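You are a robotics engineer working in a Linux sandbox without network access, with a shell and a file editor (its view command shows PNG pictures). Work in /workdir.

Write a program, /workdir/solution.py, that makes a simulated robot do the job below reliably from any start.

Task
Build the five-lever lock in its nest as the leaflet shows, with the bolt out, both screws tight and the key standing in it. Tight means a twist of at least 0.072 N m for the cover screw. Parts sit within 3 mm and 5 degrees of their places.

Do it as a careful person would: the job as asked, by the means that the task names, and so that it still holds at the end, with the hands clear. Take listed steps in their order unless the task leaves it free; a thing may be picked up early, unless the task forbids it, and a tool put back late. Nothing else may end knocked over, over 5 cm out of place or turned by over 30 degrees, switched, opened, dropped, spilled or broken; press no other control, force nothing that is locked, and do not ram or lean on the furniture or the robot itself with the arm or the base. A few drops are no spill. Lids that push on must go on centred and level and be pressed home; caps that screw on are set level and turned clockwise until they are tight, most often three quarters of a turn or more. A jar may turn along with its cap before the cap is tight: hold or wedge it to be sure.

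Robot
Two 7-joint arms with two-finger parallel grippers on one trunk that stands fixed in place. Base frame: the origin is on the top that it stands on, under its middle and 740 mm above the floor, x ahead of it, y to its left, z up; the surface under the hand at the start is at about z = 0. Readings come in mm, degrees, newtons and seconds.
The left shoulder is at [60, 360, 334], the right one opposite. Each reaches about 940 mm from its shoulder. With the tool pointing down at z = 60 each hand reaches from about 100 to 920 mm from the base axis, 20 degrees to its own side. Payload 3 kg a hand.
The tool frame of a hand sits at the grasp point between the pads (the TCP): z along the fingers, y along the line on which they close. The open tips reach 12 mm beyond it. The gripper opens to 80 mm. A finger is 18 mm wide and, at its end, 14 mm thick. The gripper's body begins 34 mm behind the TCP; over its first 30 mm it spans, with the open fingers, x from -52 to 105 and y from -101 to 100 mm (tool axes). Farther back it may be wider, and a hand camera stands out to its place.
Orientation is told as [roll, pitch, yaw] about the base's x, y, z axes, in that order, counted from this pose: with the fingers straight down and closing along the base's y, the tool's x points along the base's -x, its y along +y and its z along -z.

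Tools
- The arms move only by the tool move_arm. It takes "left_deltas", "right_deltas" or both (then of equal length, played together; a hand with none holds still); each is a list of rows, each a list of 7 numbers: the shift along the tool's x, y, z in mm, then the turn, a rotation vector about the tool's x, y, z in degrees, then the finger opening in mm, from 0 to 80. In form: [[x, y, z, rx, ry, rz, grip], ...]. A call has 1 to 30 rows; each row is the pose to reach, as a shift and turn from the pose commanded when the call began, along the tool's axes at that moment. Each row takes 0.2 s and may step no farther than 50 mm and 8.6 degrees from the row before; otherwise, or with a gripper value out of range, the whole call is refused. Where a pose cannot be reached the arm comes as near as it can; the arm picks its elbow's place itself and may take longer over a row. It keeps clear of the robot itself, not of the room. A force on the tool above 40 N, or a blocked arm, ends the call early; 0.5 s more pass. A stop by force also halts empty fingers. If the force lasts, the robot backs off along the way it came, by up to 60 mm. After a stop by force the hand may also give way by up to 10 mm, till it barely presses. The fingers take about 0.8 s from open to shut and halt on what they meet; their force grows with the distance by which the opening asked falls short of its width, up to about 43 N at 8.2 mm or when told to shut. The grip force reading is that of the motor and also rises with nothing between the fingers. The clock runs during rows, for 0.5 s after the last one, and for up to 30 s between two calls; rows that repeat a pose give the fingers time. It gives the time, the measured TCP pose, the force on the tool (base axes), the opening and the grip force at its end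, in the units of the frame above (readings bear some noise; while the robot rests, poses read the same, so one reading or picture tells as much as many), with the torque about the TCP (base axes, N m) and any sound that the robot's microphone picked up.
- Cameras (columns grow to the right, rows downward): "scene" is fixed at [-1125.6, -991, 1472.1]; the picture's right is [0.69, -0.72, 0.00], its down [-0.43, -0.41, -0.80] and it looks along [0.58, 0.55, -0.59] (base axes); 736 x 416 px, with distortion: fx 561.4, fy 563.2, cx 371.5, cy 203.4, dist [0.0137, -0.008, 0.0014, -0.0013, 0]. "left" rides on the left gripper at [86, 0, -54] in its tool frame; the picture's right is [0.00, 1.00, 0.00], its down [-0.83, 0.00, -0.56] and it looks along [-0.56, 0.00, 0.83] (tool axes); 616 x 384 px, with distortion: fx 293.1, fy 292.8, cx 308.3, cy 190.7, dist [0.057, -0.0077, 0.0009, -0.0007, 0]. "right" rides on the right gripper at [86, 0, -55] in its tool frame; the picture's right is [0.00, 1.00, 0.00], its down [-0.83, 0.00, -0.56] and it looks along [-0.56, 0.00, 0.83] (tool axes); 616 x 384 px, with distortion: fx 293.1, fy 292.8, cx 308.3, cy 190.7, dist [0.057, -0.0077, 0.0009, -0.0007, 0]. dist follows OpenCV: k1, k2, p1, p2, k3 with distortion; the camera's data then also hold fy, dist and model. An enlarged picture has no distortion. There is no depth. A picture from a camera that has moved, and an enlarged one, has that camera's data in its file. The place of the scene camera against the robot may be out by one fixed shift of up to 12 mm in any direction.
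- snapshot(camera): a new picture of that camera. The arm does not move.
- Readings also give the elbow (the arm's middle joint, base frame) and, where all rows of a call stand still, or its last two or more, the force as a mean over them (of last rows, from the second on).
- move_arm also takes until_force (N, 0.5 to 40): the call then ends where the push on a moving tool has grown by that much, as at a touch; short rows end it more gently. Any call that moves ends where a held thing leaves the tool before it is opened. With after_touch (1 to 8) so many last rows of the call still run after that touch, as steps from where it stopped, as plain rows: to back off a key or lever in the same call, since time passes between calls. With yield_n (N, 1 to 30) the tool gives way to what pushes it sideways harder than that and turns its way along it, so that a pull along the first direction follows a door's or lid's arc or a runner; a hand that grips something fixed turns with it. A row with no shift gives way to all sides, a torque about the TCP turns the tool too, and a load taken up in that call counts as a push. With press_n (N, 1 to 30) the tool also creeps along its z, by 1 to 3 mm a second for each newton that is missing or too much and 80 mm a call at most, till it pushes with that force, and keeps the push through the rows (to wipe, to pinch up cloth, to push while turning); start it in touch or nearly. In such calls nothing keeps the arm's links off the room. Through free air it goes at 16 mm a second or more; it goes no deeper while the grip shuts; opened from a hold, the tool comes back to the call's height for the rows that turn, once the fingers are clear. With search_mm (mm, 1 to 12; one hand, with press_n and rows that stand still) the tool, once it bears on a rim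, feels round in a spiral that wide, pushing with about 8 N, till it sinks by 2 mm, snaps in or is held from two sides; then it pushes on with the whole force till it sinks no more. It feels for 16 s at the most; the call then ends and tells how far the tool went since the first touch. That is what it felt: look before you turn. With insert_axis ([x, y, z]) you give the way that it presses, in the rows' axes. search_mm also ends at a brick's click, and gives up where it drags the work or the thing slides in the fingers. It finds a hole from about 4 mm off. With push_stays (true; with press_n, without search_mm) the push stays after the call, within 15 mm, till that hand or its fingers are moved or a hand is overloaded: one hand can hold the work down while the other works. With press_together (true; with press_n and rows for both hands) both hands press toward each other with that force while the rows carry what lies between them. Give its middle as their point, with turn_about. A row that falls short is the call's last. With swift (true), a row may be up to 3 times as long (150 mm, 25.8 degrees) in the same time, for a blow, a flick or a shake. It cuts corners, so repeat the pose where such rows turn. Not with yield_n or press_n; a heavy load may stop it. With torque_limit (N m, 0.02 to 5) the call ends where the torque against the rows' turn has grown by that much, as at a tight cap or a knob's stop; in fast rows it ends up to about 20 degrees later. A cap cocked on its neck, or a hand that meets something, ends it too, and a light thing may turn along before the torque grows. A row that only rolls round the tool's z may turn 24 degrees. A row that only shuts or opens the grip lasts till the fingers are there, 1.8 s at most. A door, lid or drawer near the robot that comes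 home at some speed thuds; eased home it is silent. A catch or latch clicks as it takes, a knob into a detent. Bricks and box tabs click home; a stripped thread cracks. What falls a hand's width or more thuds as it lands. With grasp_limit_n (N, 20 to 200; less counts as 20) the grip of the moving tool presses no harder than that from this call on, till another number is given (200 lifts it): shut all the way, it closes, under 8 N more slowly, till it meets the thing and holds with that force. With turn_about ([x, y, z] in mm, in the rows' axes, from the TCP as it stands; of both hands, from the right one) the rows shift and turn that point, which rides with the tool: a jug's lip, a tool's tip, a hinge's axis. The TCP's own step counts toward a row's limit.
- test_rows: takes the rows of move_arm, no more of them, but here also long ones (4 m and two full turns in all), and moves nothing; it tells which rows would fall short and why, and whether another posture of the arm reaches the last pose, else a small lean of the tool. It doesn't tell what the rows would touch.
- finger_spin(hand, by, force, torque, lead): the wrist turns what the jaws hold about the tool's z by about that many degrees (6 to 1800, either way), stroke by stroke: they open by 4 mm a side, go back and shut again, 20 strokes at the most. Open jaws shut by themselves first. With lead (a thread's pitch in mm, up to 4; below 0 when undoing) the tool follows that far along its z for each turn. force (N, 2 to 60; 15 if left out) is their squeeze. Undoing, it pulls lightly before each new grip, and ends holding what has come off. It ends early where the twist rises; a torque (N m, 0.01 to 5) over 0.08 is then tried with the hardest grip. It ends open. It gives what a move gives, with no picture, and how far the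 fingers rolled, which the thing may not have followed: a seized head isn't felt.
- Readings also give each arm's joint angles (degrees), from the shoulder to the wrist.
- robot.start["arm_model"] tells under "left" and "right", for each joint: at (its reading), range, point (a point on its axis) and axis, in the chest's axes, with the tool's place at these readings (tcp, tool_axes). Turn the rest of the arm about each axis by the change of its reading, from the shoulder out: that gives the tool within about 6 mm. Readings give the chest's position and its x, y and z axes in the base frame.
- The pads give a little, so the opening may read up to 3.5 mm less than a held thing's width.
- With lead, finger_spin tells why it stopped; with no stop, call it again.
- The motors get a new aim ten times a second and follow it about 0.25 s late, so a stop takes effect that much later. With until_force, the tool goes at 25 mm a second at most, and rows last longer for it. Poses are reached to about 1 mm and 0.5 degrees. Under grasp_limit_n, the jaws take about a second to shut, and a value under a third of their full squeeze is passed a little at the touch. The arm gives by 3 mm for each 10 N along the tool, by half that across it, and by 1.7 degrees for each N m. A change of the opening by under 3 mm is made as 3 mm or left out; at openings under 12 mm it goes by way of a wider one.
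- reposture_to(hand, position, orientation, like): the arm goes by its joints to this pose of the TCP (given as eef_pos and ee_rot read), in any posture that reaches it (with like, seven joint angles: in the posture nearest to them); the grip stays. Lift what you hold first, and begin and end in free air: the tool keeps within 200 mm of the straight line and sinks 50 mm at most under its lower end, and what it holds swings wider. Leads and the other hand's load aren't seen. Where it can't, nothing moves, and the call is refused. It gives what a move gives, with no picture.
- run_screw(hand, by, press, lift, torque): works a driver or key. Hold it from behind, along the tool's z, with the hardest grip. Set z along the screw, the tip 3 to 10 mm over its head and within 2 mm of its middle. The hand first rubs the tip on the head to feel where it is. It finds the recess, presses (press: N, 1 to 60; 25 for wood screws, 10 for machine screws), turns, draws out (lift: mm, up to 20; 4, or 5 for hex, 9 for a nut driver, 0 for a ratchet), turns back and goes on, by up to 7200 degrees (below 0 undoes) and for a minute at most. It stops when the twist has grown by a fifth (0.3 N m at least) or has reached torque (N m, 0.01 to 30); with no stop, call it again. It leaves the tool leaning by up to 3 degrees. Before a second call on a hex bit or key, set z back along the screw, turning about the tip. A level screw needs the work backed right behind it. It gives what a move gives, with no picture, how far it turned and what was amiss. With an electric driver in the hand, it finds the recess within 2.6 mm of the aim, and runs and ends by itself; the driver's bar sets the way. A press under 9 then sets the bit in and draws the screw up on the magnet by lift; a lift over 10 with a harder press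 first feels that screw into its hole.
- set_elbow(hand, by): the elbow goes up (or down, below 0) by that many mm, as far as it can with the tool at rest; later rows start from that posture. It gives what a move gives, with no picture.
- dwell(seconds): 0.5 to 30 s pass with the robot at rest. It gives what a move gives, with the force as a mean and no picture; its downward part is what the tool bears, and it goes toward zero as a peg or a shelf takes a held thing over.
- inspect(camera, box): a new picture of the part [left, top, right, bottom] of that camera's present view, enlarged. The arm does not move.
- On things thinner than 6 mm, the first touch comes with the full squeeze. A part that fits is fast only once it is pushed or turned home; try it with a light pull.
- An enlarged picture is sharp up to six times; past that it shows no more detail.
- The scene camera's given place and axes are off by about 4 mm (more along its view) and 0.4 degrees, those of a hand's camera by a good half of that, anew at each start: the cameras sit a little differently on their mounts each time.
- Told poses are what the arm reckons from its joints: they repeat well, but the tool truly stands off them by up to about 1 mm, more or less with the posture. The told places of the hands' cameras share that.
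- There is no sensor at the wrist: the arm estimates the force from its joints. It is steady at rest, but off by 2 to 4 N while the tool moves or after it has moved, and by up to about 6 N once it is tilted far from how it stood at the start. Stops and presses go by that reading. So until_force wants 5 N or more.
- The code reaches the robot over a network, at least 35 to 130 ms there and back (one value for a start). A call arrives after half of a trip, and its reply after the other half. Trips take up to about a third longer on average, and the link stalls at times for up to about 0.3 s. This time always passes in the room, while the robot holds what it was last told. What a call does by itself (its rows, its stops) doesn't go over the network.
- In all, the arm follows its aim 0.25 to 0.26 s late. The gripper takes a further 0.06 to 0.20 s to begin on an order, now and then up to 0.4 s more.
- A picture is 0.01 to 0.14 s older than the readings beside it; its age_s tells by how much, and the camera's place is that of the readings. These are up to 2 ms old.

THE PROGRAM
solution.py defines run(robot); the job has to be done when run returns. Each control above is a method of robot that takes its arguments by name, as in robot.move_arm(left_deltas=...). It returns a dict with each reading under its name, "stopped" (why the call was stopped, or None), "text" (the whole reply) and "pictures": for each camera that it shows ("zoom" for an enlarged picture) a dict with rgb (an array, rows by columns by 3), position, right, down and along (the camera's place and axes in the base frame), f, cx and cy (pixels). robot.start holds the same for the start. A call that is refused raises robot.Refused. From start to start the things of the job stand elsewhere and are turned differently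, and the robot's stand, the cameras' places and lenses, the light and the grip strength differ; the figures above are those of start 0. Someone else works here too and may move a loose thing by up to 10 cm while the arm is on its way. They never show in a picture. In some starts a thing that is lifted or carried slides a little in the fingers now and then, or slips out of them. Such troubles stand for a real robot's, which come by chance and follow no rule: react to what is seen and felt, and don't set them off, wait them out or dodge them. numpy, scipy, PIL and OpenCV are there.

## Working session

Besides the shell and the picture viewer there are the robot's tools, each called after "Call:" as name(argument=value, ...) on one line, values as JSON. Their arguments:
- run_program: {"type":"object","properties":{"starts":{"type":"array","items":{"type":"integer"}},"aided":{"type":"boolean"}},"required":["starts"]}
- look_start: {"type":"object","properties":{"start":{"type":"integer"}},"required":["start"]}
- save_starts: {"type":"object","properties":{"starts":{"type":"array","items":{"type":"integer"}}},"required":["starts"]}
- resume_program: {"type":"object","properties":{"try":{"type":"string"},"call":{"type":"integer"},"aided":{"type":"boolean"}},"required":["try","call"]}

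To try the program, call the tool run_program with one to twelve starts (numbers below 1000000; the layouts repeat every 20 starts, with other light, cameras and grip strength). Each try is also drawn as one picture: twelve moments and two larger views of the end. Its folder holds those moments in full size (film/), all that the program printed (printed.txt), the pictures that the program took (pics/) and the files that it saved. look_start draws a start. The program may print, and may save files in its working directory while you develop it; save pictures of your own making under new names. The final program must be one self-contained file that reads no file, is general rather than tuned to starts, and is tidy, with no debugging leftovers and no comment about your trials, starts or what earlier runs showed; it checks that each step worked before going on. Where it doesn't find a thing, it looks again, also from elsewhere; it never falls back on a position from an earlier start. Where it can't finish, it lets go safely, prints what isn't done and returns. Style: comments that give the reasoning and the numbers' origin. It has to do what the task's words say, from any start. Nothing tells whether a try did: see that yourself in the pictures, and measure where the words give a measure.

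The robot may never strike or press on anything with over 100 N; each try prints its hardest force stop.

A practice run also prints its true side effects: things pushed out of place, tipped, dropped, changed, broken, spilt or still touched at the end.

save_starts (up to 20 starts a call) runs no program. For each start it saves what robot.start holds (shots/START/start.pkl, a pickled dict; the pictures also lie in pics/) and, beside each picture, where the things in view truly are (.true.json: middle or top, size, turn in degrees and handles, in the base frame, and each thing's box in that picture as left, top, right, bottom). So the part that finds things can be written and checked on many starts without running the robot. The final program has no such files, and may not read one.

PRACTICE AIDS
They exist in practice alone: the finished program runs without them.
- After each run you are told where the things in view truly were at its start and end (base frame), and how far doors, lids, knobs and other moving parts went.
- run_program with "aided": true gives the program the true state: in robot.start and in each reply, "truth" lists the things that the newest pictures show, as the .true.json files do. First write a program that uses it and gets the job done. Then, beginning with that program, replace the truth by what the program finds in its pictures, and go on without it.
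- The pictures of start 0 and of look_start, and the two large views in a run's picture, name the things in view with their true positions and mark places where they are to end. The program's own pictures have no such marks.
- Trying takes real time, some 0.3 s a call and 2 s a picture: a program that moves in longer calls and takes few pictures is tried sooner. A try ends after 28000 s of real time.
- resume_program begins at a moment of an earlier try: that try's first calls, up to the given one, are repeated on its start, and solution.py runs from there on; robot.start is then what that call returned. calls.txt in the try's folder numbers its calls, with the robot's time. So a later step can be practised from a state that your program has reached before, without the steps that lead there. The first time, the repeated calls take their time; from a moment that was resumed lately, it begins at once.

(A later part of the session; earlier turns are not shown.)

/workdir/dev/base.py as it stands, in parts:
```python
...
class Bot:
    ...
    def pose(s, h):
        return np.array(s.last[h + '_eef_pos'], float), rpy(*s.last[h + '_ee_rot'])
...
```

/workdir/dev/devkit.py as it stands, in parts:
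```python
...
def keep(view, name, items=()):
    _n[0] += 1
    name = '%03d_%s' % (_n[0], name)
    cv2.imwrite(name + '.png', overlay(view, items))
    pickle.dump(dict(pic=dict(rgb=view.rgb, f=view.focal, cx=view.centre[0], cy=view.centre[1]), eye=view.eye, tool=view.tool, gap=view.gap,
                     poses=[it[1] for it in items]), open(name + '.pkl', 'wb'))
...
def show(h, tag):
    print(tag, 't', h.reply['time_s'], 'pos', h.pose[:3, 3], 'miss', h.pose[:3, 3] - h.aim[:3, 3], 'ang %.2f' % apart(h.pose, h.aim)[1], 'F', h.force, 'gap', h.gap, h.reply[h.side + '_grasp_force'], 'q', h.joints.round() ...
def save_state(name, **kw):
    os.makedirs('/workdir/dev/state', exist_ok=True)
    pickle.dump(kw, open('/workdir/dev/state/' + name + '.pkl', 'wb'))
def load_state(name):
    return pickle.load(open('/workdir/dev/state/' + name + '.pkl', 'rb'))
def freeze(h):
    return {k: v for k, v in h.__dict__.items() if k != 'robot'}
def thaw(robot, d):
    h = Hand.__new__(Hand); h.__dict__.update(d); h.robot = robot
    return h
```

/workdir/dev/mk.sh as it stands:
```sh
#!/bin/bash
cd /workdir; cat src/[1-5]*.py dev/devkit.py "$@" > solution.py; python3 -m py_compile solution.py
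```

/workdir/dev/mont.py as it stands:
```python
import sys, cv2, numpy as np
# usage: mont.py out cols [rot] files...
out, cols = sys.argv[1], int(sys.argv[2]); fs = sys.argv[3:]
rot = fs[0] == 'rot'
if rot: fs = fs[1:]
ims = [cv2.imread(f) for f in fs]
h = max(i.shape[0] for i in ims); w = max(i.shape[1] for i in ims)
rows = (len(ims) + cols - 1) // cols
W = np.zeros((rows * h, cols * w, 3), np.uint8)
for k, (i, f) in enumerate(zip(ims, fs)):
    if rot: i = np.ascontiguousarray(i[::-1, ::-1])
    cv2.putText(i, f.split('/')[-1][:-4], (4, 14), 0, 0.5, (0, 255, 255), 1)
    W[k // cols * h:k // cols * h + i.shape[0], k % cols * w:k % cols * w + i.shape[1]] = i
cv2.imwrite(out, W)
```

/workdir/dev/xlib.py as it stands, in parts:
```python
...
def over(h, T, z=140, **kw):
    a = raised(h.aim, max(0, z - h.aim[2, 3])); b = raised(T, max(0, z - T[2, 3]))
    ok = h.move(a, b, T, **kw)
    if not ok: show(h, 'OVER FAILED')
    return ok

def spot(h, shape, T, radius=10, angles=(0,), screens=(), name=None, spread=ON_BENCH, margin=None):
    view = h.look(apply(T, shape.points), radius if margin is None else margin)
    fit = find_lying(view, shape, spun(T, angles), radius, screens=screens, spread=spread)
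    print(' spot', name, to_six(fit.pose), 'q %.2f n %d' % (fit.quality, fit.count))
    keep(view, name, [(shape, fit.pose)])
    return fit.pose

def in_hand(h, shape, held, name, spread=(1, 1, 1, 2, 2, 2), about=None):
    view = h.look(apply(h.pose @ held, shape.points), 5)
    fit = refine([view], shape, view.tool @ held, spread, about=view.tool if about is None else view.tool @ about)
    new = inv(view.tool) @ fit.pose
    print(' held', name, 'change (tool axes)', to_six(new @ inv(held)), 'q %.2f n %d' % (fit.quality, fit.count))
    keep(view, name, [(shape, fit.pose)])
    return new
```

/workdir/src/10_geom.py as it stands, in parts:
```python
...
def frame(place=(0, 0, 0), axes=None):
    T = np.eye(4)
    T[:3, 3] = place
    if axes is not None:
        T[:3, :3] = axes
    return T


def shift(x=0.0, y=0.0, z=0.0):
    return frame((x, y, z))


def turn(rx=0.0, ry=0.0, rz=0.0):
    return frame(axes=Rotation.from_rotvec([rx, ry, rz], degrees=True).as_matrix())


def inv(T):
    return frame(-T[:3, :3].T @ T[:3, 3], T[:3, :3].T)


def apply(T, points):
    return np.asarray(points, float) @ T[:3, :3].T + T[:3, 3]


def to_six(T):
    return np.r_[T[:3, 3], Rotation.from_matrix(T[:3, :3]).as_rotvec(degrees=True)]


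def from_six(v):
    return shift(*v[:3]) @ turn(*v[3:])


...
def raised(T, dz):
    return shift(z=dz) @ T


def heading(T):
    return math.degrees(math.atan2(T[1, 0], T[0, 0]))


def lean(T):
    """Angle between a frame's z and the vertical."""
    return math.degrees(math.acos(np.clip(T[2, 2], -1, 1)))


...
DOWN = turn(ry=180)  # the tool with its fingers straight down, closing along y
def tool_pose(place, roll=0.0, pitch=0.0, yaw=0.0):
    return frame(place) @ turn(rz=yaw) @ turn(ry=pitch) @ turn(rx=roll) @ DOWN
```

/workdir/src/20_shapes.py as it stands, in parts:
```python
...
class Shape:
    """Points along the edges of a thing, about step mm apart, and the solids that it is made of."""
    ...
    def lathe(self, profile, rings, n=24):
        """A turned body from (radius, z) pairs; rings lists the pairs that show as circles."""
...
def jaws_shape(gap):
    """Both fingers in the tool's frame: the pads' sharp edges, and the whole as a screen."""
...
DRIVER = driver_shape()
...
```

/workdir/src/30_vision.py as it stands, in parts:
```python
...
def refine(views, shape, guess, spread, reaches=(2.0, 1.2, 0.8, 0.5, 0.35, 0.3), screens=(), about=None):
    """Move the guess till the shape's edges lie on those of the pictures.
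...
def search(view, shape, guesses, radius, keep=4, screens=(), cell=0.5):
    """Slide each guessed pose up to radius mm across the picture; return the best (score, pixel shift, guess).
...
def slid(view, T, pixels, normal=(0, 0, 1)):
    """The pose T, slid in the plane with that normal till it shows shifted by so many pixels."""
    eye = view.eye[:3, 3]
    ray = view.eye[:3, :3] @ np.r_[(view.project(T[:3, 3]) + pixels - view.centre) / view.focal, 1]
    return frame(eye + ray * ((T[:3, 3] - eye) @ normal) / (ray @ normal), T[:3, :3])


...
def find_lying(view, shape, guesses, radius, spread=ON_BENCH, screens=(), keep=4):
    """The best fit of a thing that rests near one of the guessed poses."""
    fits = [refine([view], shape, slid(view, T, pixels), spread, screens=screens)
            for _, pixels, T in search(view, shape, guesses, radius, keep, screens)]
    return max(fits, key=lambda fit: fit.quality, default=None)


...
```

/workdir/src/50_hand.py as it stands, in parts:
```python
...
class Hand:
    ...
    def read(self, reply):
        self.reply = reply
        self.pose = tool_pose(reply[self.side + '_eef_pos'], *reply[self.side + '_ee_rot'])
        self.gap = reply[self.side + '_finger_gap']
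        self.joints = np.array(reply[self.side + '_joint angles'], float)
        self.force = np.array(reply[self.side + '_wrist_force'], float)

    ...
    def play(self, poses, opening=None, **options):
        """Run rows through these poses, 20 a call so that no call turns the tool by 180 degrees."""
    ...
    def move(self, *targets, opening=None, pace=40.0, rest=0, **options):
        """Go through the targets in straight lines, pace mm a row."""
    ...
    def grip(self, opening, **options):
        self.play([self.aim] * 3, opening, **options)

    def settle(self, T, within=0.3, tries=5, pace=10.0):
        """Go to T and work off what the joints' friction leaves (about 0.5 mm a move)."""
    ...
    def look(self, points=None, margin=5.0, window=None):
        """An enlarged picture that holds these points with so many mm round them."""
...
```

```bash
cd /workdir; cat > dev/hand_over.py <<'EOF'

def head_shape():
    s = Shape(0.5); s.lathe([(4.6, 0), (4.6, 3.0), (3.4, 4.2)], [0, 1, 2]); return s
HEAD = head_shape()
def get_driver(robot, R, L):
    D = shift(577, -107, 6) @ turn(rz=90) @ turn(ry=87)
    L.move(tool_pose((350, 330, 380)))
    def side(D, s=140):
        p = apply(D, (0, 0, s)); z = D[:3, 2]
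        return frame(p) @ tool_pose((0, 0, 0), pitch=-3, yaw=math.degrees(math.atan2(z[1], z[0]))) @ shift(z=-3.3)
    R.move(raised(R.aim, 60), opening=60)
    R.move(tool_pose((450, 0, 140), yaw=45))
    over(R, raised(side(D), 70), z=130)
    D = spot(R, DRIVER, D, 8, (-3, 0, 3), name='driver', spread=(3, 3, 1, .5, .5, 5))
    R.settle(raised(side(D), 25), within=0.6); R.settle(side(D), within=0.6)
    R.grip(0, grasp_limit_n=200); show(R, 'grip')
    held = inv(R.pose) @ D
    R.move(raised(R.aim, 120))
    held = in_hand(R, DRIVER, held, 'lifted', (1, 1, 1, .1, 2, 2))
    TR = tool_pose((350, 40, 240), pitch=-70, yaw=90)
    R.move(tool_pose((400, 0, 200), yaw=90), TR); R.settle(TR, within=1)
    D = R.pose @ held
    def rear(D, s=171):
        z = -D[:3, 2]; y = np.cross(z, (0, 1, 0)); y /= np.linalg.norm(y)
        return frame(apply(D, (0, 0, s)), np.c_[np.cross(y, z), y, z]) @ shift(z=-3.3)
    L.move(rear(D) @ shift(z=-70), opening=60)
    view = L.look(apply(D, DRIVER.points), 8)
    view.screens.append((jaws_shape(R.gap), R.pose))
    f = refine([view], DRIVER, D, (2, 2, 2, 1, 1, 1), (4, 3, 2, 1.2, .8, .5), about=frame(apply(D, (0, 0, 142)))); keep(view, 'seen', [(DRIVER, f.pose)])
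    print('seen', to_six(inv(D) @ f.pose), f.quality); D = f.pose
    L.settle(rear(D) @ shift(z=-45), within=0.7); L.settle(rear(D), within=0.5); show(L, 'at')
    L.grip(0, grasp_limit_n=200); show(L, 'grip')
    hl = inv(L.pose) @ D
    R.grip(60); R.move(R.aim @ shift(z=-70)); show(L, 'released')
    hl = in_hand(L, DRIVER, hl, 'axial', (1, 1, 1, 2, 2, .1)); print('tip in left', hl[:3, 3], hl[:3, 2])
    R.move(tool_pose((380, -200, 300), yaw=45), tool_pose((400, -300, 300)))
    return hl
def truth(robot, h, name):
    r = robot.snapshot(camera=h.side)
    return [t for t in r.get('truth', []) if name in str(t)]
EOF
cat > dev/e8.py <<'EOF'

def run(robot):
    st = load_state('stand3'); R = thaw(robot, st['R']); L = thaw(robot, st['L']); case = st['case']; cover = st['cover']
    R.read(robot.dwell(seconds=0.5)); R.aim = R.pose
    hl = get_driver(robot, R, L)
    hole = apply(cover, (47, 31, 2.4)); print('hole', hole)
    def tool_for(tip, yaw):
        O = tool_pose((0, 0, 0), yaw=yaw)
        return frame(tip - apply(O, hl[:3, 3])) @ O
    T = tool_for(hole + (0, 0, 30), 45)
    L.move(T); L.settle(T); show(L, 'above')
    hl = in_hand(L, DRIVER, hl, 'axial', (1, 1, 1, 2, 2, .1)); print('tip in left', hl[:3, 3], hl[:3, 2])
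    print(truth(robot, L, 'screw'))
    save_state('tight3', R=freeze(R), L=freeze(L), case=case, cover=cover, hl=hl)
EOF
dev/mk.sh dev/xlib.py dev/hand_over.py dev/e8.py
```

```text
(no output)
```

Call:
resume_program(try="017_start3", call=109, aided=true)

```text
start 3: the program ran to its end; ended at 404 s after 35 calls; force stops 0; side effects: none; picture: runs/026_start3/film.png
truly, at the start (base frame, mm): deadbolt middle [382.0, -194.0, 9.0], turned -128.0 degrees; red-dot lever middle [310.0, 298.0, 13.0], turned 2.0 degrees; green-dot lever middle [310.0, 468.0, 13.0], turned -3.0 degrees; white-dot lever middle [310.0, 241.0, 13.0], turned 1.0 degrees; blue-dot lever middle [310.0, 413.0, 13.0], turned -1.0 degrees; black-dot lever middle [310.0, 354.0, 13.0], turned 3.0 degrees; keyhole curtain middle [323.0, -31.0, 9.0], turned -118.0 degrees; lock cover middle [172.0, -69.0, 7.0], turned -131.0 degrees; lever key middle [266.0, -273.0, 41.0], turned -90.0 degrees; cover screw middle [205.0, 99.0, 4.0], turned -148.0 degrees; cover screw middle [292.0, -64.0, 4.0], turned 162.0 degrees; leaflet middle [536.0, 337.0, 133.0], turned -87.0 degrees; yellow screwdriver middle [577.0, -5.0, 15.0], turned -90.0 degrees; stock carton middle [650.0, -340.0, 45.0], turned -95.0 degrees; lock case middle [303.0, 98.0, 20.0], turned -90.0 degrees
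truly, at the end (base frame, mm): deadbolt middle [382.0, -194.0, 9.0], turned -128.0 degrees; red-dot lever middle [310.0, 298.0, 13.0], turned 2.0 degrees; green-dot lever middle [310.0, 468.0, 13.0], turned -3.0 degrees; white-dot lever middle [310.0, 241.0, 13.0], turned 1.0 degrees; blue-dot lever middle [310.0, 413.0, 13.0], turned -1.0 degrees; black-dot lever middle [310.0, 354.0, 13.0], turned 3.0 degrees; keyhole curtain middle [323.0, -31.0, 9.0], turned -118.0 degrees; lock cover middle [303.0, 97.0, 37.0], turned -90.0 degrees; lever key middle [266.0, -273.0, 41.0], turned -90.0 degrees; cover screw middle [205.0, 99.0, 4.0], turned -148.0 degrees; cover screw middle [334.0, 51.0, 28.0], turned 162.0 degrees; lock case middle [303.0, 98.0, 20.0], turned -90.0 degrees; yellow screwdriver middle [587.0, 19.0, 15.0], turned -86.0 degrees; stock carton middle [650.0, -340.0, 45.0], turned -95.0 degrees; leaflet middle [536.0, 337.0, 133.0], turned -87.0 degrees; key packet middle [413.0, -625.0, 9.0], turned -96.0 degrees
 spot driver [ 575.83 -106.19    6.72  -66.77   67.06   70.53] q 0.78 n 256
grip t 373.1 pos [576.8  32.8  17.7] miss [ 0.32 -0.63 -0.02] ang 0.28 F [-1.1  0.3  1.5] gap 31.5 29.1 q [ 23  46  14 103 -15  31 -44] None ["right joints allow a turn about the tool's z of: [200.0, -190.0]"]
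 held lifted change (tool axes) [ 0.51 -0.23  0.09  0.    0.07  0.05] q 0.31 n 118
seen [ 0.55 -0.87  2.23 -0.47  0.69 -0.18] 0.1464742
at t 385.9 pos [349.6  58.6 272.2] miss [-0.03  0.3  -0.09] ang 0.40 F [ 0.2 -1.3 -1.6] gap 59.9 0.0 q [ 52 -24  -8 157  20  33 -62] None ["left joints allow a turn about the tool's z of: [200.0, -200.0]"]
grip t 387.7 pos [349.7  58.7 272.1] miss [ 0.07  0.4  -0.19] ang 0.39 F [ 0.2 -1.2 -1.5] gap 0.0 22.6 q [ 52 -24  -8 157  20  33 -62] None ["left joints allow a turn about the tool's z of: [200.0, -200.0]"]
released t 387.7 pos [349.7  58.7 272.1] miss [ 0.07  0.4  -0.19] ang 0.39 F [ 0.2 -1.2 -1.5] gap 0.0 22.6 q [ 52 -24  -8 157  20  33 -62] None ["left joints allow a turn about the tool's z of: [200.0, -200.0]"]
 held axial change (tool axes) [-0.37 -0.03  0.23 -0.15  0.42  0.  ] q 0.08 n 242
tip in left [  1.03   0.39 174.49] [-0.01 -0.   -1.  ]
hole [334.01  50.34  33.14]
above t 403.7 pos [334.5  51.6 237.6] miss [-0.01  0.51 -0.61] ang 0.10 F [ 0.1 -0.8 -2.2] gap 0.0 22.5 q [ 16 -18  33 150  14  46  83] None ["left joints allow a turn about the tool's z of: [310.0, -70.0]"]
 held axial change (tool axes) [-0.21 -0.11  0.2  -0.01 -0.13 -0.  ] q 0.07 n 242
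tip in left [  0.44   0.3  174.69] [-0.01 -0.   -1.  ]
[{'name': 'cover screw', 'centre': [205.0, 99.0, 4.0], 'size': [9.0, 9.0, 16.0], 'yaw': -148.0, 'tilt': 77, 'foot_top_z': [-3.0, 10.0]}, {'name': 'cover screw', 'centre': [334.0, 51.0, 28.0], 'size': [9.0, 9.0, 16.0], 'yaw': 162.0, 'tilt': 0, 'foot_top_z': [20.0, 36.0]}, {'name': 'yellow screwdriver', 'centre': [587.0, 19.0, 15.0], 'size': [204.0, 34.0, 31.0], 'yaw': -86.0, 'tilt': 22, 'foot_top_z': [-6.0, 36.0], 'handles': [[583.0, 75.0, 15.0]]}]
```

```bash
cd /workdir; python3 dev/mont.py /tmp/a.png 2 runs/026_start3/00[1-3]*.png; sed -n 108,130p runs/026_start3/calls.txt
```

```text
108 359.8 s move_arm
109 359.9 s inspect
110 360.9 s dwell
111 362.5 s move_arm
112 363.4 s move_arm
113 364.8 s move_arm
114 367.1 s move_arm
115 367.2 s inspect
116 368.9 s move_arm
117 369.6 s move_arm
118 370.4 s move_arm
119 371.5 s move_arm
120 373.1 s move_arm
121 374.4 s move_arm
122 374.4 s inspect
123 377.9 s move_arm
124 378.6 s move_arm
125 381.6 s move_arm
126 381.6 s inspect
127 382.9 s move_arm
128 383.6 s move_arm
129 384.4 s move_arm
130 385.9 s move_arm
```

View /tmp/a.png

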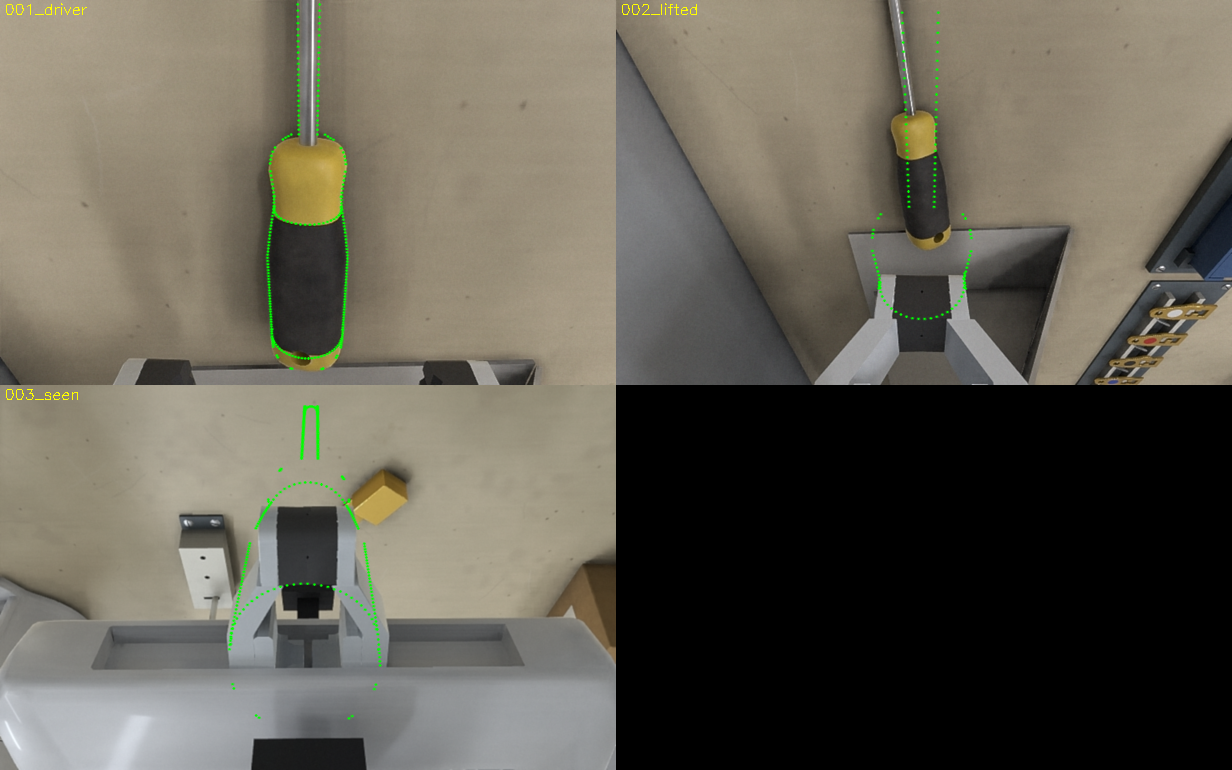

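```bash
cd /workdir; cat > dev/e9.py <<'EOF'

def run(robot):
    st = load_state('stand3'); R = thaw(robot, st['R']); L = thaw(robot, st['L']); case = st['case']; cover = st['cover']
    R.read(robot.dwell(seconds=0.5)); R.aim = R.pose; R.opening = 0; show(R, 'start')
    for i in range(8):
        R.move(raised(R.aim, 12), pace=6); show(R, 'up')
        keep(R.look([R.pose[:3, 3]], 60), 'up')
EOF
dev/mk.sh dev/xlib.py dev/e9.py
```

```text
(no output)
```

Call:
resume_program(try="026_start3", call=120)

```text
start 3: the program ran to its end; ended at 383 s after 17 calls; force stops 0; side effects: ll driver is still touched; picture: runs/027_start3/film.png
truly, at the start (base frame, mm): deadbolt middle [382.0, -194.0, 9.0], turned -128.0 degrees; red-dot lever middle [310.0, 298.0, 13.0], turned 2.0 degrees; green-dot lever middle [310.0, 468.0, 13.0], turned -3.0 degrees; white-dot lever middle [310.0, 241.0, 13.0], turned 1.0 degrees; blue-dot lever middle [310.0, 413.0, 13.0], turned -1.0 degrees; black-dot lever middle [310.0, 354.0, 13.0], turned 3.0 degrees; keyhole curtain middle [323.0, -31.0, 9.0], turned -118.0 degrees; lock cover middle [172.0, -69.0, 7.0], turned -131.0 degrees; lever key middle [266.0, -273.0, 41.0], turned -90.0 degrees; cover screw middle [205.0, 99.0, 4.0], turned -148.0 degrees; cover screw middle [292.0, -64.0, 4.0], turned 162.0 degrees; leaflet middle [536.0, 337.0, 133.0], turned -87.0 degrees; yellow screwdriver middle [577.0, -5.0, 15.0], turned -90.0 degrees; stock carton middle [650.0, -340.0, 45.0], turned -95.0 degrees; lock case middle [303.0, 98.0, 20.0], turned -90.0 degrees
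truly, at the end (base frame, mm): deadbolt middle [382.0, -194.0, 9.0], turned -128.0 degrees; red-dot lever middle [310.0, 298.0, 13.0], turned 2.0 degrees; green-dot lever middle [310.0, 468.0, 13.0], turned -3.0 degrees; white-dot lever middle [310.0, 241.0, 13.0], turned 1.0 degrees; blue-dot lever middle [310.0, 413.0, 13.0], turned -1.0 degrees; black-dot lever middle [310.0, 354.0, 13.0], turned 3.0 degrees; keyhole curtain middle [323.0, -31.0, 9.0], turned -118.0 degrees; lock cover middle [303.0, 97.0, 37.0], turned -90.0 degrees; lever key middle [266.0, -273.0, 41.0], turned -90.0 degrees; cover screw middle [205.0, 99.0, 4.0], turned -148.0 degrees; yellow screwdriver middle [577.0, -5.0, 112.0], turned -89.0 degrees; lock case middle [303.0, 98.0, 20.0], turned -90.0 degrees; leaflet middle [536.0, 337.0, 133.0], turned -87.0 degrees; stock carton middle [650.0, -340.0, 45.0], turned -95.0 degrees
start t 374.1 pos [576.3  32.7  17.7] miss [0. 0. 0.] ang 0.00 F [-1.1  0.3  1.4] gap 31.5 28.8 q [ 23  46  14 103 -15  31 -44] None []
up t 375.1 pos [576.   32.7  30.8] miss [-0.3  0.   1.1] ang 0.00 F [-1.8 -0.3 -2.7] gap 31.5 28.7 q [ 23  44  14 104 -14  32 -44] None ["right joints allow a turn about the tool's z of: [200.0, -190.0]"]
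up t 376.3 pos [576.6  32.7  42.4] miss [ 0.3 -0.   0.7] ang 0.00 F [-1.4  0.4 -2.7] gap 31.5 28.3 q [ 23  42  15 104 -14  33 -44] None ["right joints allow a turn about the tool's z of: [200.0, -190.0]"]
up t 377.4 pos [576.   32.8  53.4] miss [-0.3  0.1 -0.3] ang 0.00 F [-0.7  0.5 -2.1] gap 31.5 29.0 q [ 22  41  15 105 -14  34 -45] None ["right joints allow a turn about the tool's z of: [200.0, -190.0]"]
up t 378.6 pos [575.2  33.1  66.1] miss [-1.1  0.4  0.4] ang 0.00 F [-1.3  0.6 -3.4] gap 31.5 28.6 q [ 22  40  16 105 -13  35 -45] None ["right joints allow a turn about the tool's z of: [200.0, -190.0]"]
up t 379.6 pos [576.   32.5  77.9] miss [-0.3 -0.2  0.2] ang 0.00 F [-1.7  0.  -2.3] gap 31.5 29.2 q [ 22  38  16 106 -13  36 -45] None ["right joints allow a turn about the tool's z of: [200.0, -190.0]"]
up t 380.6 pos [576.1  33.1  90.3] miss [-0.2  0.4  0.6] ang 0.00 F [-1.8 -0.2 -2.8] gap 31.5 28.9 q [ 21  37  16 106 -12  37 -45] None ["right joints allow a turn about the tool's z of: [200.0, -190.0]"]
up t 381.7 pos [575.7  32.9 102.2] miss [-0.6  0.2  0.5] ang 0.00 F [-1.1  0.6 -2.7] gap 31.5 29.2 q [ 21  36  17 106 -12  38 -45] None ["right joints allow a turn about the tool's z of: [200.0, -190.0]"]
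up t 382.7 pos [575.9  32.5 114.1] miss [-0.4 -0.2  0.4] ang 0.00 F [-2.   0.3 -3. ] gap 31.5 28.7 q [ 21  34  17 106 -12  40 -46] None ["right joints allow a turn about the tool's z of: [200.0, -190.0]"]
```

```bash
cd /workdir; cat > dev/e9.py <<'EOF'

def run(robot):
    st = load_state('stand3'); R = thaw(robot, st['R']); L = thaw(robot, st['L']); case = st['case']; cover = st['cover']
    R.read(robot.start); R.aim = R.pose; R.opening = 0; show(R, 'start')
    R.move(raised(R.aim, 120)); show(R, 'up'); print(R.reply['text'][-300:])
    keep(R.look([R.pose[:3, 3]], 60), 'up')
EOF
dev/mk.sh dev/xlib.py dev/e9.py
```

```text
(no output)
```

Call:
resume_program(try="026_start3", call=120)

```text
start 3: the program ran to its end; ended at 374 s after 2 calls; force stops 0; side effects: ll driver is still touched; picture: runs/028_start3/film.png
truly, at the start (base frame, mm): deadbolt middle [382.0, -194.0, 9.0], turned -128.0 degrees; red-dot lever middle [310.0, 298.0, 13.0], turned 2.0 degrees; green-dot lever middle [310.0, 468.0, 13.0], turned -3.0 degrees; white-dot lever middle [310.0, 241.0, 13.0], turned 1.0 degrees; blue-dot lever middle [310.0, 413.0, 13.0], turned -1.0 degrees; black-dot lever middle [310.0, 354.0, 13.0], turned 3.0 degrees; keyhole curtain middle [323.0, -31.0, 9.0], turned -118.0 degrees; lock cover middle [172.0, -69.0, 7.0], turned -131.0 degrees; lever key middle [266.0, -273.0, 41.0], turned -90.0 degrees; cover screw middle [205.0, 99.0, 4.0], turned -148.0 degrees; cover screw middle [292.0, -64.0, 4.0], turned 162.0 degrees; leaflet middle [536.0, 337.0, 133.0], turned -87.0 degrees; yellow screwdriver middle [577.0, -5.0, 15.0], turned -90.0 degrees; stock carton middle [650.0, -340.0, 45.0], turned -95.0 degrees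; lock case middle [303.0, 98.0, 20.0], turned -90.0 degrees
truly, at the end (base frame, mm): deadbolt middle [382.0, -194.0, 9.0], turned -128.0 degrees; red-dot lever middle [310.0, 298.0, 13.0], turned 2.0 degrees; green-dot lever middle [310.0, 468.0, 13.0], turned -3.0 degrees; white-dot lever middle [310.0, 241.0, 13.0], turned 1.0 degrees; blue-dot lever middle [310.0, 413.0, 13.0], turned -1.0 degrees; black-dot lever middle [310.0, 354.0, 13.0], turned 3.0 degrees; keyhole curtain middle [323.0, -31.0, 9.0], turned -118.0 degrees; lock cover middle [303.0, 97.0, 37.0], turned -90.0 degrees; lever key middle [266.0, -273.0, 41.0], turned -90.0 degrees; cover screw middle [205.0, 99.0, 4.0], turned -148.0 degrees; cover screw middle [334.0, 51.0, 28.0], turned 162.0 degrees; yellow screwdriver middle [577.0, -5.0, 136.0], turned -89.0 degrees; lock case middle [303.0, 98.0, 20.0], turned -90.0 degrees; leaflet middle [536.0, 337.0, 133.0], turned -87.0 degrees; stock carton middle [650.0, -340.0, 45.0], turned -95.0 degrees
start t 373.1 pos [576.4  32.7  17.7] miss [0. 0. 0.] ang 0.00 F [-1.1  0.3  1.5] gap 31.5 29.3 q [ 23  46  14 103 -15  31 -44] None ["right joints allow a turn about the tool's z of: [200.0, -190.0]"]
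up t 374.4 pos [576.   32.8 138.2] miss [-0.4  0.1  0.5] ang 0.00 F [-1.6  0.3 -1.9] gap 31.5 28.4 q [ 20  32  18 106 -11  42 -46] None ["right joints allow a turn about the tool's z of: [200.0, -190.0]"]
gap: 31.5
right_grasp_force: 28.4
right_joint angles: [20.0, 31.7, 18.2, 106.3, -10.7, 42.0, -46.1]
right_elbow: [270.1, -255.9, 561.9]
right joints allow a turn about the tool's z of: [200.0, -190.0]
chest position: [-0.1, -0.1, 334.0]
chest axes: [[1.0, 0.0, 0.0], [0.0, 1.0, 0.0], [0.0, 0.0, 1.0]]
```

```bash
cd /workdir; cat > dev/e9.py <<'EOF'

def run(robot):
    st = load_state('stand3'); R = thaw(robot, st['R']); L = thaw(robot, st['L']); case = st['case']; cover = st['cover']
    r = robot.dwell(seconds=0.5)
    R.read(r); R.aim = R.pose; R.opening = 0; L.read(r); L.aim = L.pose
    held = in_hand(R, DRIVER, from_six([140.6, -1.0, 4.5, -0.5, -90.6, -0.5]), 'lifted', (1, 1, 1, .1, 2, 2))
    TR = tool_pose((350, 40, 240), pitch=-70, yaw=90)
    R.move(tool_pose((400, 0, 200), yaw=90), TR); R.settle(TR, within=1); show(R, 'present')
    D = R.pose @ held
    def rear(D, s=171):
        z = -D[:3, 2]; y = np.cross(z, (0, 1, 0)); y /= np.linalg.norm(y)
        return frame(apply(D, (0, 0, s)), np.c_[np.cross(y, z), y, z]) @ shift(z=-3.3)
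    L.move(rear(D) @ shift(z=-70), opening=60)
    view = L.look(apply(D, DRIVER.points), 8)
    view.screens.append((jaws_shape(R.gap), R.pose))
    f = refine([view], DRIVER, D, (2, 2, 2, 1, 1, 1), (4, 3, 2, 1.2, .8, .5), about=frame(apply(D, (0, 0, 142)))); keep(view, 'seen', [(DRIVER, f.pose)])
    print('seen', to_six(inv(D) @ f.pose), f.quality); D = f.pose
    L.settle(rear(D) @ shift(z=-45), within=0.7); L.settle(rear(D), within=0.5); show(L, 'at')
    L.grip(0, grasp_limit_n=200); show(L, 'grip')
    hl = inv(L.pose) @ D
    R.grip(60); R.move(R.aim @ shift(z=-70)); show(L, 'released')
    hl = in_hand(L, DRIVER, hl, 'axial', (1, 1, 1, 2, 2, .1)); print('tip in left', hl[:3, 3], hl[:3, 2])
    R.move(tool_pose((380, -200, 300), yaw=45), tool_pose((400, -300, 300)))
    hole = apply(cover, (47, 31, 2.4)); print('hole', hole)
    def tool_for(tip, yaw):
        O = tool_pose((0, 0, 0), yaw=yaw)
        return frame(tip - apply(O, hl[:3, 3])) @ O
    T = tool_for(hole + (0, 0, 30), 45)
    L.move(T); L.settle(T); show(L, 'above')
    hl = in_hand(L, DRIVER, hl, 'axial', (1, 1, 1, 2, 2, .1)); print('tip in left', hl[:3, 3], hl[:3, 2])
    save_state('tight3', R=freeze(R), L=freeze(L), case=case, cover=cover, hl=hl)
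EOF
dev/mk.sh dev/xlib.py dev/hand_over.py dev/e9.py
```

```text
(no output)
```

Call:
resume_program(try="028_start3", call=122)

```text
start 3: the program ran to its end; ended at 403 s after 22 calls; force stops 0; side effects: ll driver is still touched; picture: runs/029_start3/film.png
truly, at the start (base frame, mm): deadbolt middle [382.0, -194.0, 9.0], turned -128.0 degrees; red-dot lever middle [310.0, 298.0, 13.0], turned 2.0 degrees; green-dot lever middle [310.0, 468.0, 13.0], turned -3.0 degrees; white-dot lever middle [310.0, 241.0, 13.0], turned 1.0 degrees; blue-dot lever middle [310.0, 413.0, 13.0], turned -1.0 degrees; black-dot lever middle [310.0, 354.0, 13.0], turned 3.0 degrees; keyhole curtain middle [323.0, -31.0, 9.0], turned -118.0 degrees; lock cover middle [172.0, -69.0, 7.0], turned -131.0 degrees; lever key middle [266.0, -273.0, 41.0], turned -90.0 degrees; cover screw middle [205.0, 99.0, 4.0], turned -148.0 degrees; cover screw middle [292.0, -64.0, 4.0], turned 162.0 degrees; leaflet middle [536.0, 337.0, 133.0], turned -87.0 degrees; yellow screwdriver middle [577.0, -5.0, 15.0], turned -90.0 degrees; stock carton middle [650.0, -340.0, 45.0], turned -95.0 degrees; lock case middle [303.0, 98.0, 20.0], turned -90.0 degrees
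truly, at the end (base frame, mm): deadbolt middle [382.0, -194.0, 9.0], turned -128.0 degrees; red-dot lever middle [310.0, 298.0, 13.0], turned 2.0 degrees; green-dot lever middle [310.0, 468.0, 13.0], turned -3.0 degrees; white-dot lever middle [310.0, 241.0, 13.0], turned 1.0 degrees; blue-dot lever middle [310.0, 413.0, 13.0], turned -1.0 degrees; black-dot lever middle [310.0, 354.0, 13.0], turned 3.0 degrees; keyhole curtain middle [323.0, -31.0, 9.0], turned -118.0 degrees; lock cover middle [303.0, 97.0, 37.0], turned -90.0 degrees; lever key middle [266.0, -273.0, 41.0], turned -90.0 degrees; cover screw middle [205.0, 99.0, 4.0], turned -148.0 degrees; cover screw middle [334.0, 51.0, 28.0], turned 162.0 degrees; yellow screwdriver middle [338.0, 54.0, 163.0], turned 48.0 degrees; lock case middle [303.0, 98.0, 20.0], turned -90.0 degrees; stock carton middle [650.0, -340.0, 45.0], turned -95.0 degrees; leaflet middle [536.0, 337.0, 133.0], turned -87.0 degrees; key packet middle [413.0, -625.0, 9.0], turned -96.0 degrees
 held lifted change (tool axes) [ 0.12 -0.92 -0.7  -0.   -0.65  0.09] q 0.76 n 171
present t 379.7 pos [350.1  39.2 239.7] miss [ 0.1 -0.8 -0.3] ang 0.24 F [ 1.3 -1.  -0.7] gap 31.5 28.7 q [  25   -5   19  152  117   51 -148] None ["right joints allow a turn about the tool's z of: [260.0, -60.0]"]
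seen [ 3.93  0.19  2.68 -0.27  0.03  0.41] 0.78340733
at t 386.2 pos [349.2  56.5 272.4] miss [ 0.16 -0.45  0.51] ang 0.28 F [ 0.4 -0.4 -0.6] gap 59.9 0.1 q [ 50 -23  -6 157  18  34 -60] None ["left joints allow a turn about the tool's z of: [200.0, -210.0]"]
grip t 387.8 pos [349.2  56.6 272.4] miss [ 0.16 -0.35  0.51] ang 0.28 F [ 1.  -0.3 -0.9] gap 32.9 29.3 q [ 50 -23  -6 157  18  34 -60] None ["left joints allow a turn about the tool's z of: [200.0, -210.0]"]
released t 387.8 pos [349.2  56.6 272.4] miss [ 0.16 -0.35  0.51] ang 0.28 F [ 1.  -0.3 -0.9] gap 32.9 29.3 q [ 50 -23  -6 157  18  34 -60] None ["left joints allow a turn about the tool's z of: [200.0, -210.0]"]
 held axial change (tool axes) [ 0.67 -0.19 -0.32 -0.17 -0.22 -0.  ] q 0.77 n 303
tip in left [ -0.33  -0.11 174.34] [ 0.01 -0.   -1.  ]
hole [334.01  50.34  33.14]
above t 402.9 pos [333.6  50.6 237.7] miss [ 0.3  -0.06  0.51] ang 0.20 F [-0.1 -1.2 -2.9] gap 32.9 29.2 q [ 16 -18  33 150  13  46  84] None ["left joints allow a turn about the tool's z of: [310.0, -70.0]"]
 held axial change (tool axes) [-0.23  0.07  0.33  0.    0.07 -0.  ] q 0.71 n 303
tip in left [ -0.33  -0.04 174.67] [ 0.01 -0.   -1.  ]
```

```bash
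cd /workdir; tail -2 runs/029_start3/calls.txt; cat > dev/e9.py <<'EOF'

def run(robot):
    st = load_state('tight3'); R = thaw(robot, st['R']); L = thaw(robot, st['L']); case = st['case']; cover = st['cover']; hl = st['hl']
    hole = apply(cover, (47, 31, 2.4))
    def tool_for(tip, yaw):
        O = tool_pose((0, 0, 0), yaw=yaw)
        return frame(tip - apply(O, hl[:3, 3])) @ O
    for tq in (0.15, 0.25, 0.35):
        L.settle(tool_for(hole + (0, 0, 4.2 + 5), 45), within=0.4)
        r = robot.run_screw(hand='left', by=360, press=10, lift=4, torque=tq); L.read(r); L.aim = L.pose; show(L, 'screw %.2f' % tq)
        print('tip', apply(inv(cover) @ L.pose, hl[:3, 3]), 'lean', 180 - lean(L.pose), r['left_ft_torque'])
        view = L.look([hole, hole + (0, 0, 20)], 15); keep(view, 'after', [(DRIVER, view.tool @ hl)])
        L.move(raised(L.aim, 15), pace=5)
        hl = in_hand(L, DRIVER, hl, 'axial', (1, 1, 1, 2, 2, .1)); print('tip in left', hl[:3, 3], hl[:3, 2])
        print([(t['centre'], t['yaw']) for t in truth(robot, L, 'cover screw')])
EOF
dev/mk.sh dev/xlib.py dev/hand_over.py dev/e9.py
```

```text
143 402.9 s move_arm
144 402.9 s inspect
```

Call:
resume_program(try="029_start3", call=144, aided=true)

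```text
start 3: the program ran to its end; ended at 523 s after 21 calls; force stops 0; side effects: ll driver is still touched; picture: runs/030_start3/film.png
truly, at the start (base frame, mm): deadbolt middle [382.0, -194.0, 9.0], turned -128.0 degrees; red-dot lever middle [310.0, 298.0, 13.0], turned 2.0 degrees; green-dot lever middle [310.0, 468.0, 13.0], turned -3.0 degrees; white-dot lever middle [310.0, 241.0, 13.0], turned 1.0 degrees; blue-dot lever middle [310.0, 413.0, 13.0], turned -1.0 degrees; black-dot lever middle [310.0, 354.0, 13.0], turned 3.0 degrees; keyhole curtain middle [323.0, -31.0, 9.0], turned -118.0 degrees; lock cover middle [172.0, -69.0, 7.0], turned -131.0 degrees; lever key middle [266.0, -273.0, 41.0], turned -90.0 degrees; cover screw middle [205.0, 99.0, 4.0], turned -148.0 degrees; cover screw middle [292.0, -64.0, 4.0], turned 162.0 degrees; leaflet middle [536.0, 337.0, 133.0], turned -87.0 degrees; yellow screwdriver middle [577.0, -5.0, 15.0], turned -90.0 degrees; stock carton middle [650.0, -340.0, 45.0], turned -95.0 degrees; lock case middle [303.0, 98.0, 20.0], turned -90.0 degrees
truly, at the end (base frame, mm): deadbolt middle [382.0, -194.0, 9.0], turned -128.0 degrees; green-dot lever middle [310.0, 468.0, 13.0], turned -3.0 degrees; keyhole curtain middle [323.0, -31.0, 9.0], turned -118.0 degrees; lock cover middle [303.0, 98.0, 37.0], turned -90.0 degrees; lever key middle [266.0, -273.0, 41.0], turned -90.0 degrees; cover screw middle [205.0, 99.0, 4.0], turned -148.0 degrees; cover screw middle [334.0, 51.0, 28.0], turned 152.0 degrees; yellow screwdriver middle [326.0, 43.0, 150.0], turned -121.0 degrees; lock case middle [303.0, 98.0, 20.0], turned -90.0 degrees; stock carton middle [650.0, -340.0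, 45.0], turned -95.0 degrees; leaflet middle [536.0, 337.0, 133.0], turned -87.0 degrees; key packet middle [413.0, -625.0, 9.0], turned -96.0 degrees; brass padlock middle [303.0, -618.0, 9.0], turned -82.0 degrees
screw 0.15 t 429.9 pos [334.5  49.6 209.7] miss [0. 0. 0.] ang 0.00 F [ 0.1 -0.9 -1.9] gap 32.2 28.9 q [ 37 -12  12 152   4  40 -87] the twist has grown ['turned: 5.0', 'stopped: the twist has grown']
tip [47.75 31.04  4.29] lean 0.10000000000019327 [0.1, -0.15, -0.12]
 held axial change (tool axes) [0.71 0.1  0.01 0.44 0.06 0.  ] q 0.74 n 291
tip in left [  0.58  -1.27 174.67] [ 0.01  0.01 -1.  ]
[([205.0, 99.0, 4.0], -148.0), ([334.0, 51.0, 28.0], 151.0)]
screw 0.25 t 452.6 pos [336.1  45.2 208.8] miss [0. 0. 0.] ang 0.00 F [-2.7 -0.9 -0.1] gap 32.0 29.6 q [  42  -11    7  152    1   38 -139] the bit has left its recess ['turned: 229.0', 'stopped: the bit has left its recess']
tip [51.88 36.81  3.35] lean 1.019801911328102 [0.08, -0.24, -0.08]
 held axial change (tool axes) [-0.01  0.14 -0.   -0.09 -1.24  0.  ] q 0.74 n 291
tip in left [ -3.21  -0.86 174.64] [ 0.03  0.   -1.  ]
[([205.0, 99.0, 4.0], -148.0), ([334.0, 51.0, 28.0], 151.0)]
screw 0.35 t 521.6 pos [329.4  47.8 208.7] miss [0. 0. 0.] ang 0.00 F [-0.7 -0.9 -1.1] gap 31.9 28.8 q [ 78 -13 -30 152 -11  41 -52] the bit has found no recess ['turned: 0.0', 'stopped: the bit has found no recess']
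tip [49.82 24.77  3.35] lean 0.8246195489816444 [-0.05, -0.25, -0.21]
 held axial change (tool axes) [ 0.49  0.18  0.31  0.02 -0.05  0.  ] q 0.76 n 294
tip in left [ -2.87  -0.73 174.95] [ 0.03  0.   -1.  ]
[([205.0, 99.0, 4.0], -148.0), ([334.0, 51.0, 28.0], 152.0)]
```

```bash
cd /workdir; python3 dev/mont.py /tmp/a.png 2 runs/030_start3/00[1-6]*.png
```

```text
(no output)
```

View /tmp/a.png

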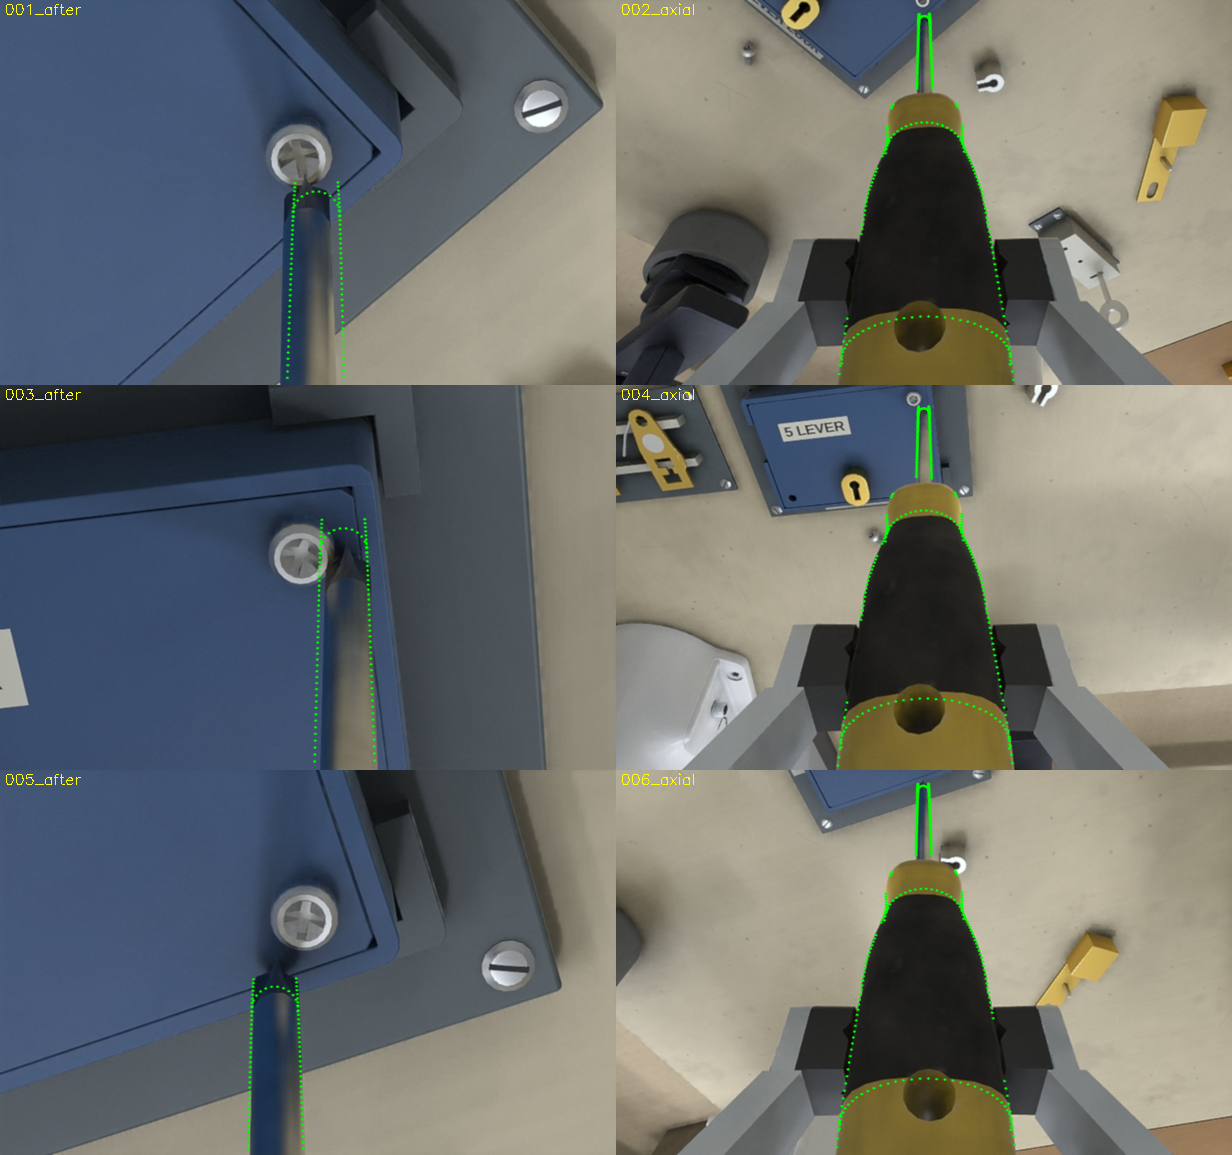

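```bash
cd /workdir; cat >> dev/hand_over.py <<'EOF'
def tip_shape():
    s = Shape(0.4); s.lathe([(0.8, 0), (2.85, 4.2), (3.0, 15.8), (3.05, 40)], [2]); return s
TIP = tip_shape()
def tip_fix(L, hl, name='tip'):
    view = L.look([apply(L.pose @ hl, (0, 0, 12))], 15)
    T = view.tool @ hl
    s, px, _ = search(view, TIP, [T], 5, cell=0.25)[0]
    f = refine([view], TIP, slid(view, T, px, T[:3, 2]), (1, 1, .05, .1, .1, .1), (0.8, 0.5, .35, .3), about=T)
    keep(view, name, [(TIP, f.pose)])
    new = inv(view.tool) @ f.pose; print('tip fix', new[:3, 3], 'q %.2f' % f.quality)
    return new
EOF
cat > dev/e9.py <<'EOF'

def run(robot):
    st = load_state('tight3'); R = thaw(robot, st['R']); L = thaw(robot, st['L']); case = st['case']; cover = st['cover']; hl = st['hl']
    hole = apply(cover, (47, 31, 2.4))
    def tool_for(tip, yaw):
        O = tool_pose((0, 0, 0), yaw=yaw)
        return frame(tip - apply(O, hl[:3, 3])) @ O
    hl = tip_fix(L, hl)
    view = L.look([hole], 15)
    f = find_lying(view, HEAD, [frame(hole)], 3, spread=(1, 1, .1, .2, .2, .1)); keep(view, 'head', [(HEAD, f.pose)]); print('head', f.pose[:3, 3] - hole, f.quality)
    hole = f.pose[:3, 3]
    L.settle(tool_for(hole + (0, 0, 4.2 + 2), 45), within=0.4)
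    keep(L.look([hole], 15), 'ready', [(TIP, L.pose @ hl)])
    L.move(raised(L.aim, -7), pace=1, until_force=6); show(L, 'touch')
    def log(tag):
        y = [t['yaw'] for t in truth(robot, L, 'cover screw') if t['centre'][2] > 20]
        print(tag, 'yaw %.1f' % heading(L.pose @ DOWN), 'screw', y, 'tip', apply(L.pose, hl[:3, 3]) - hole, 'F', L.force, 'Tz', L.reply['left_ft_torque'][2], 'gap', L.gap)
    log('touch')
    for i in range(26):
        L.play([L.aim @ turn(rz=2.5), L.aim @ turn(rz=5)], press_n=12)
        z = L.pose[2, 3]; L.aim[2, 3] = z
        log(i)
        if i % 5 == 0: keep(L.look([hole], 15), 'turn', [(TIP, L.pose @ hl)])
EOF
dev/mk.sh dev/xlib.py dev/hand_over.py dev/e9.py
```

```text
(no output)
```

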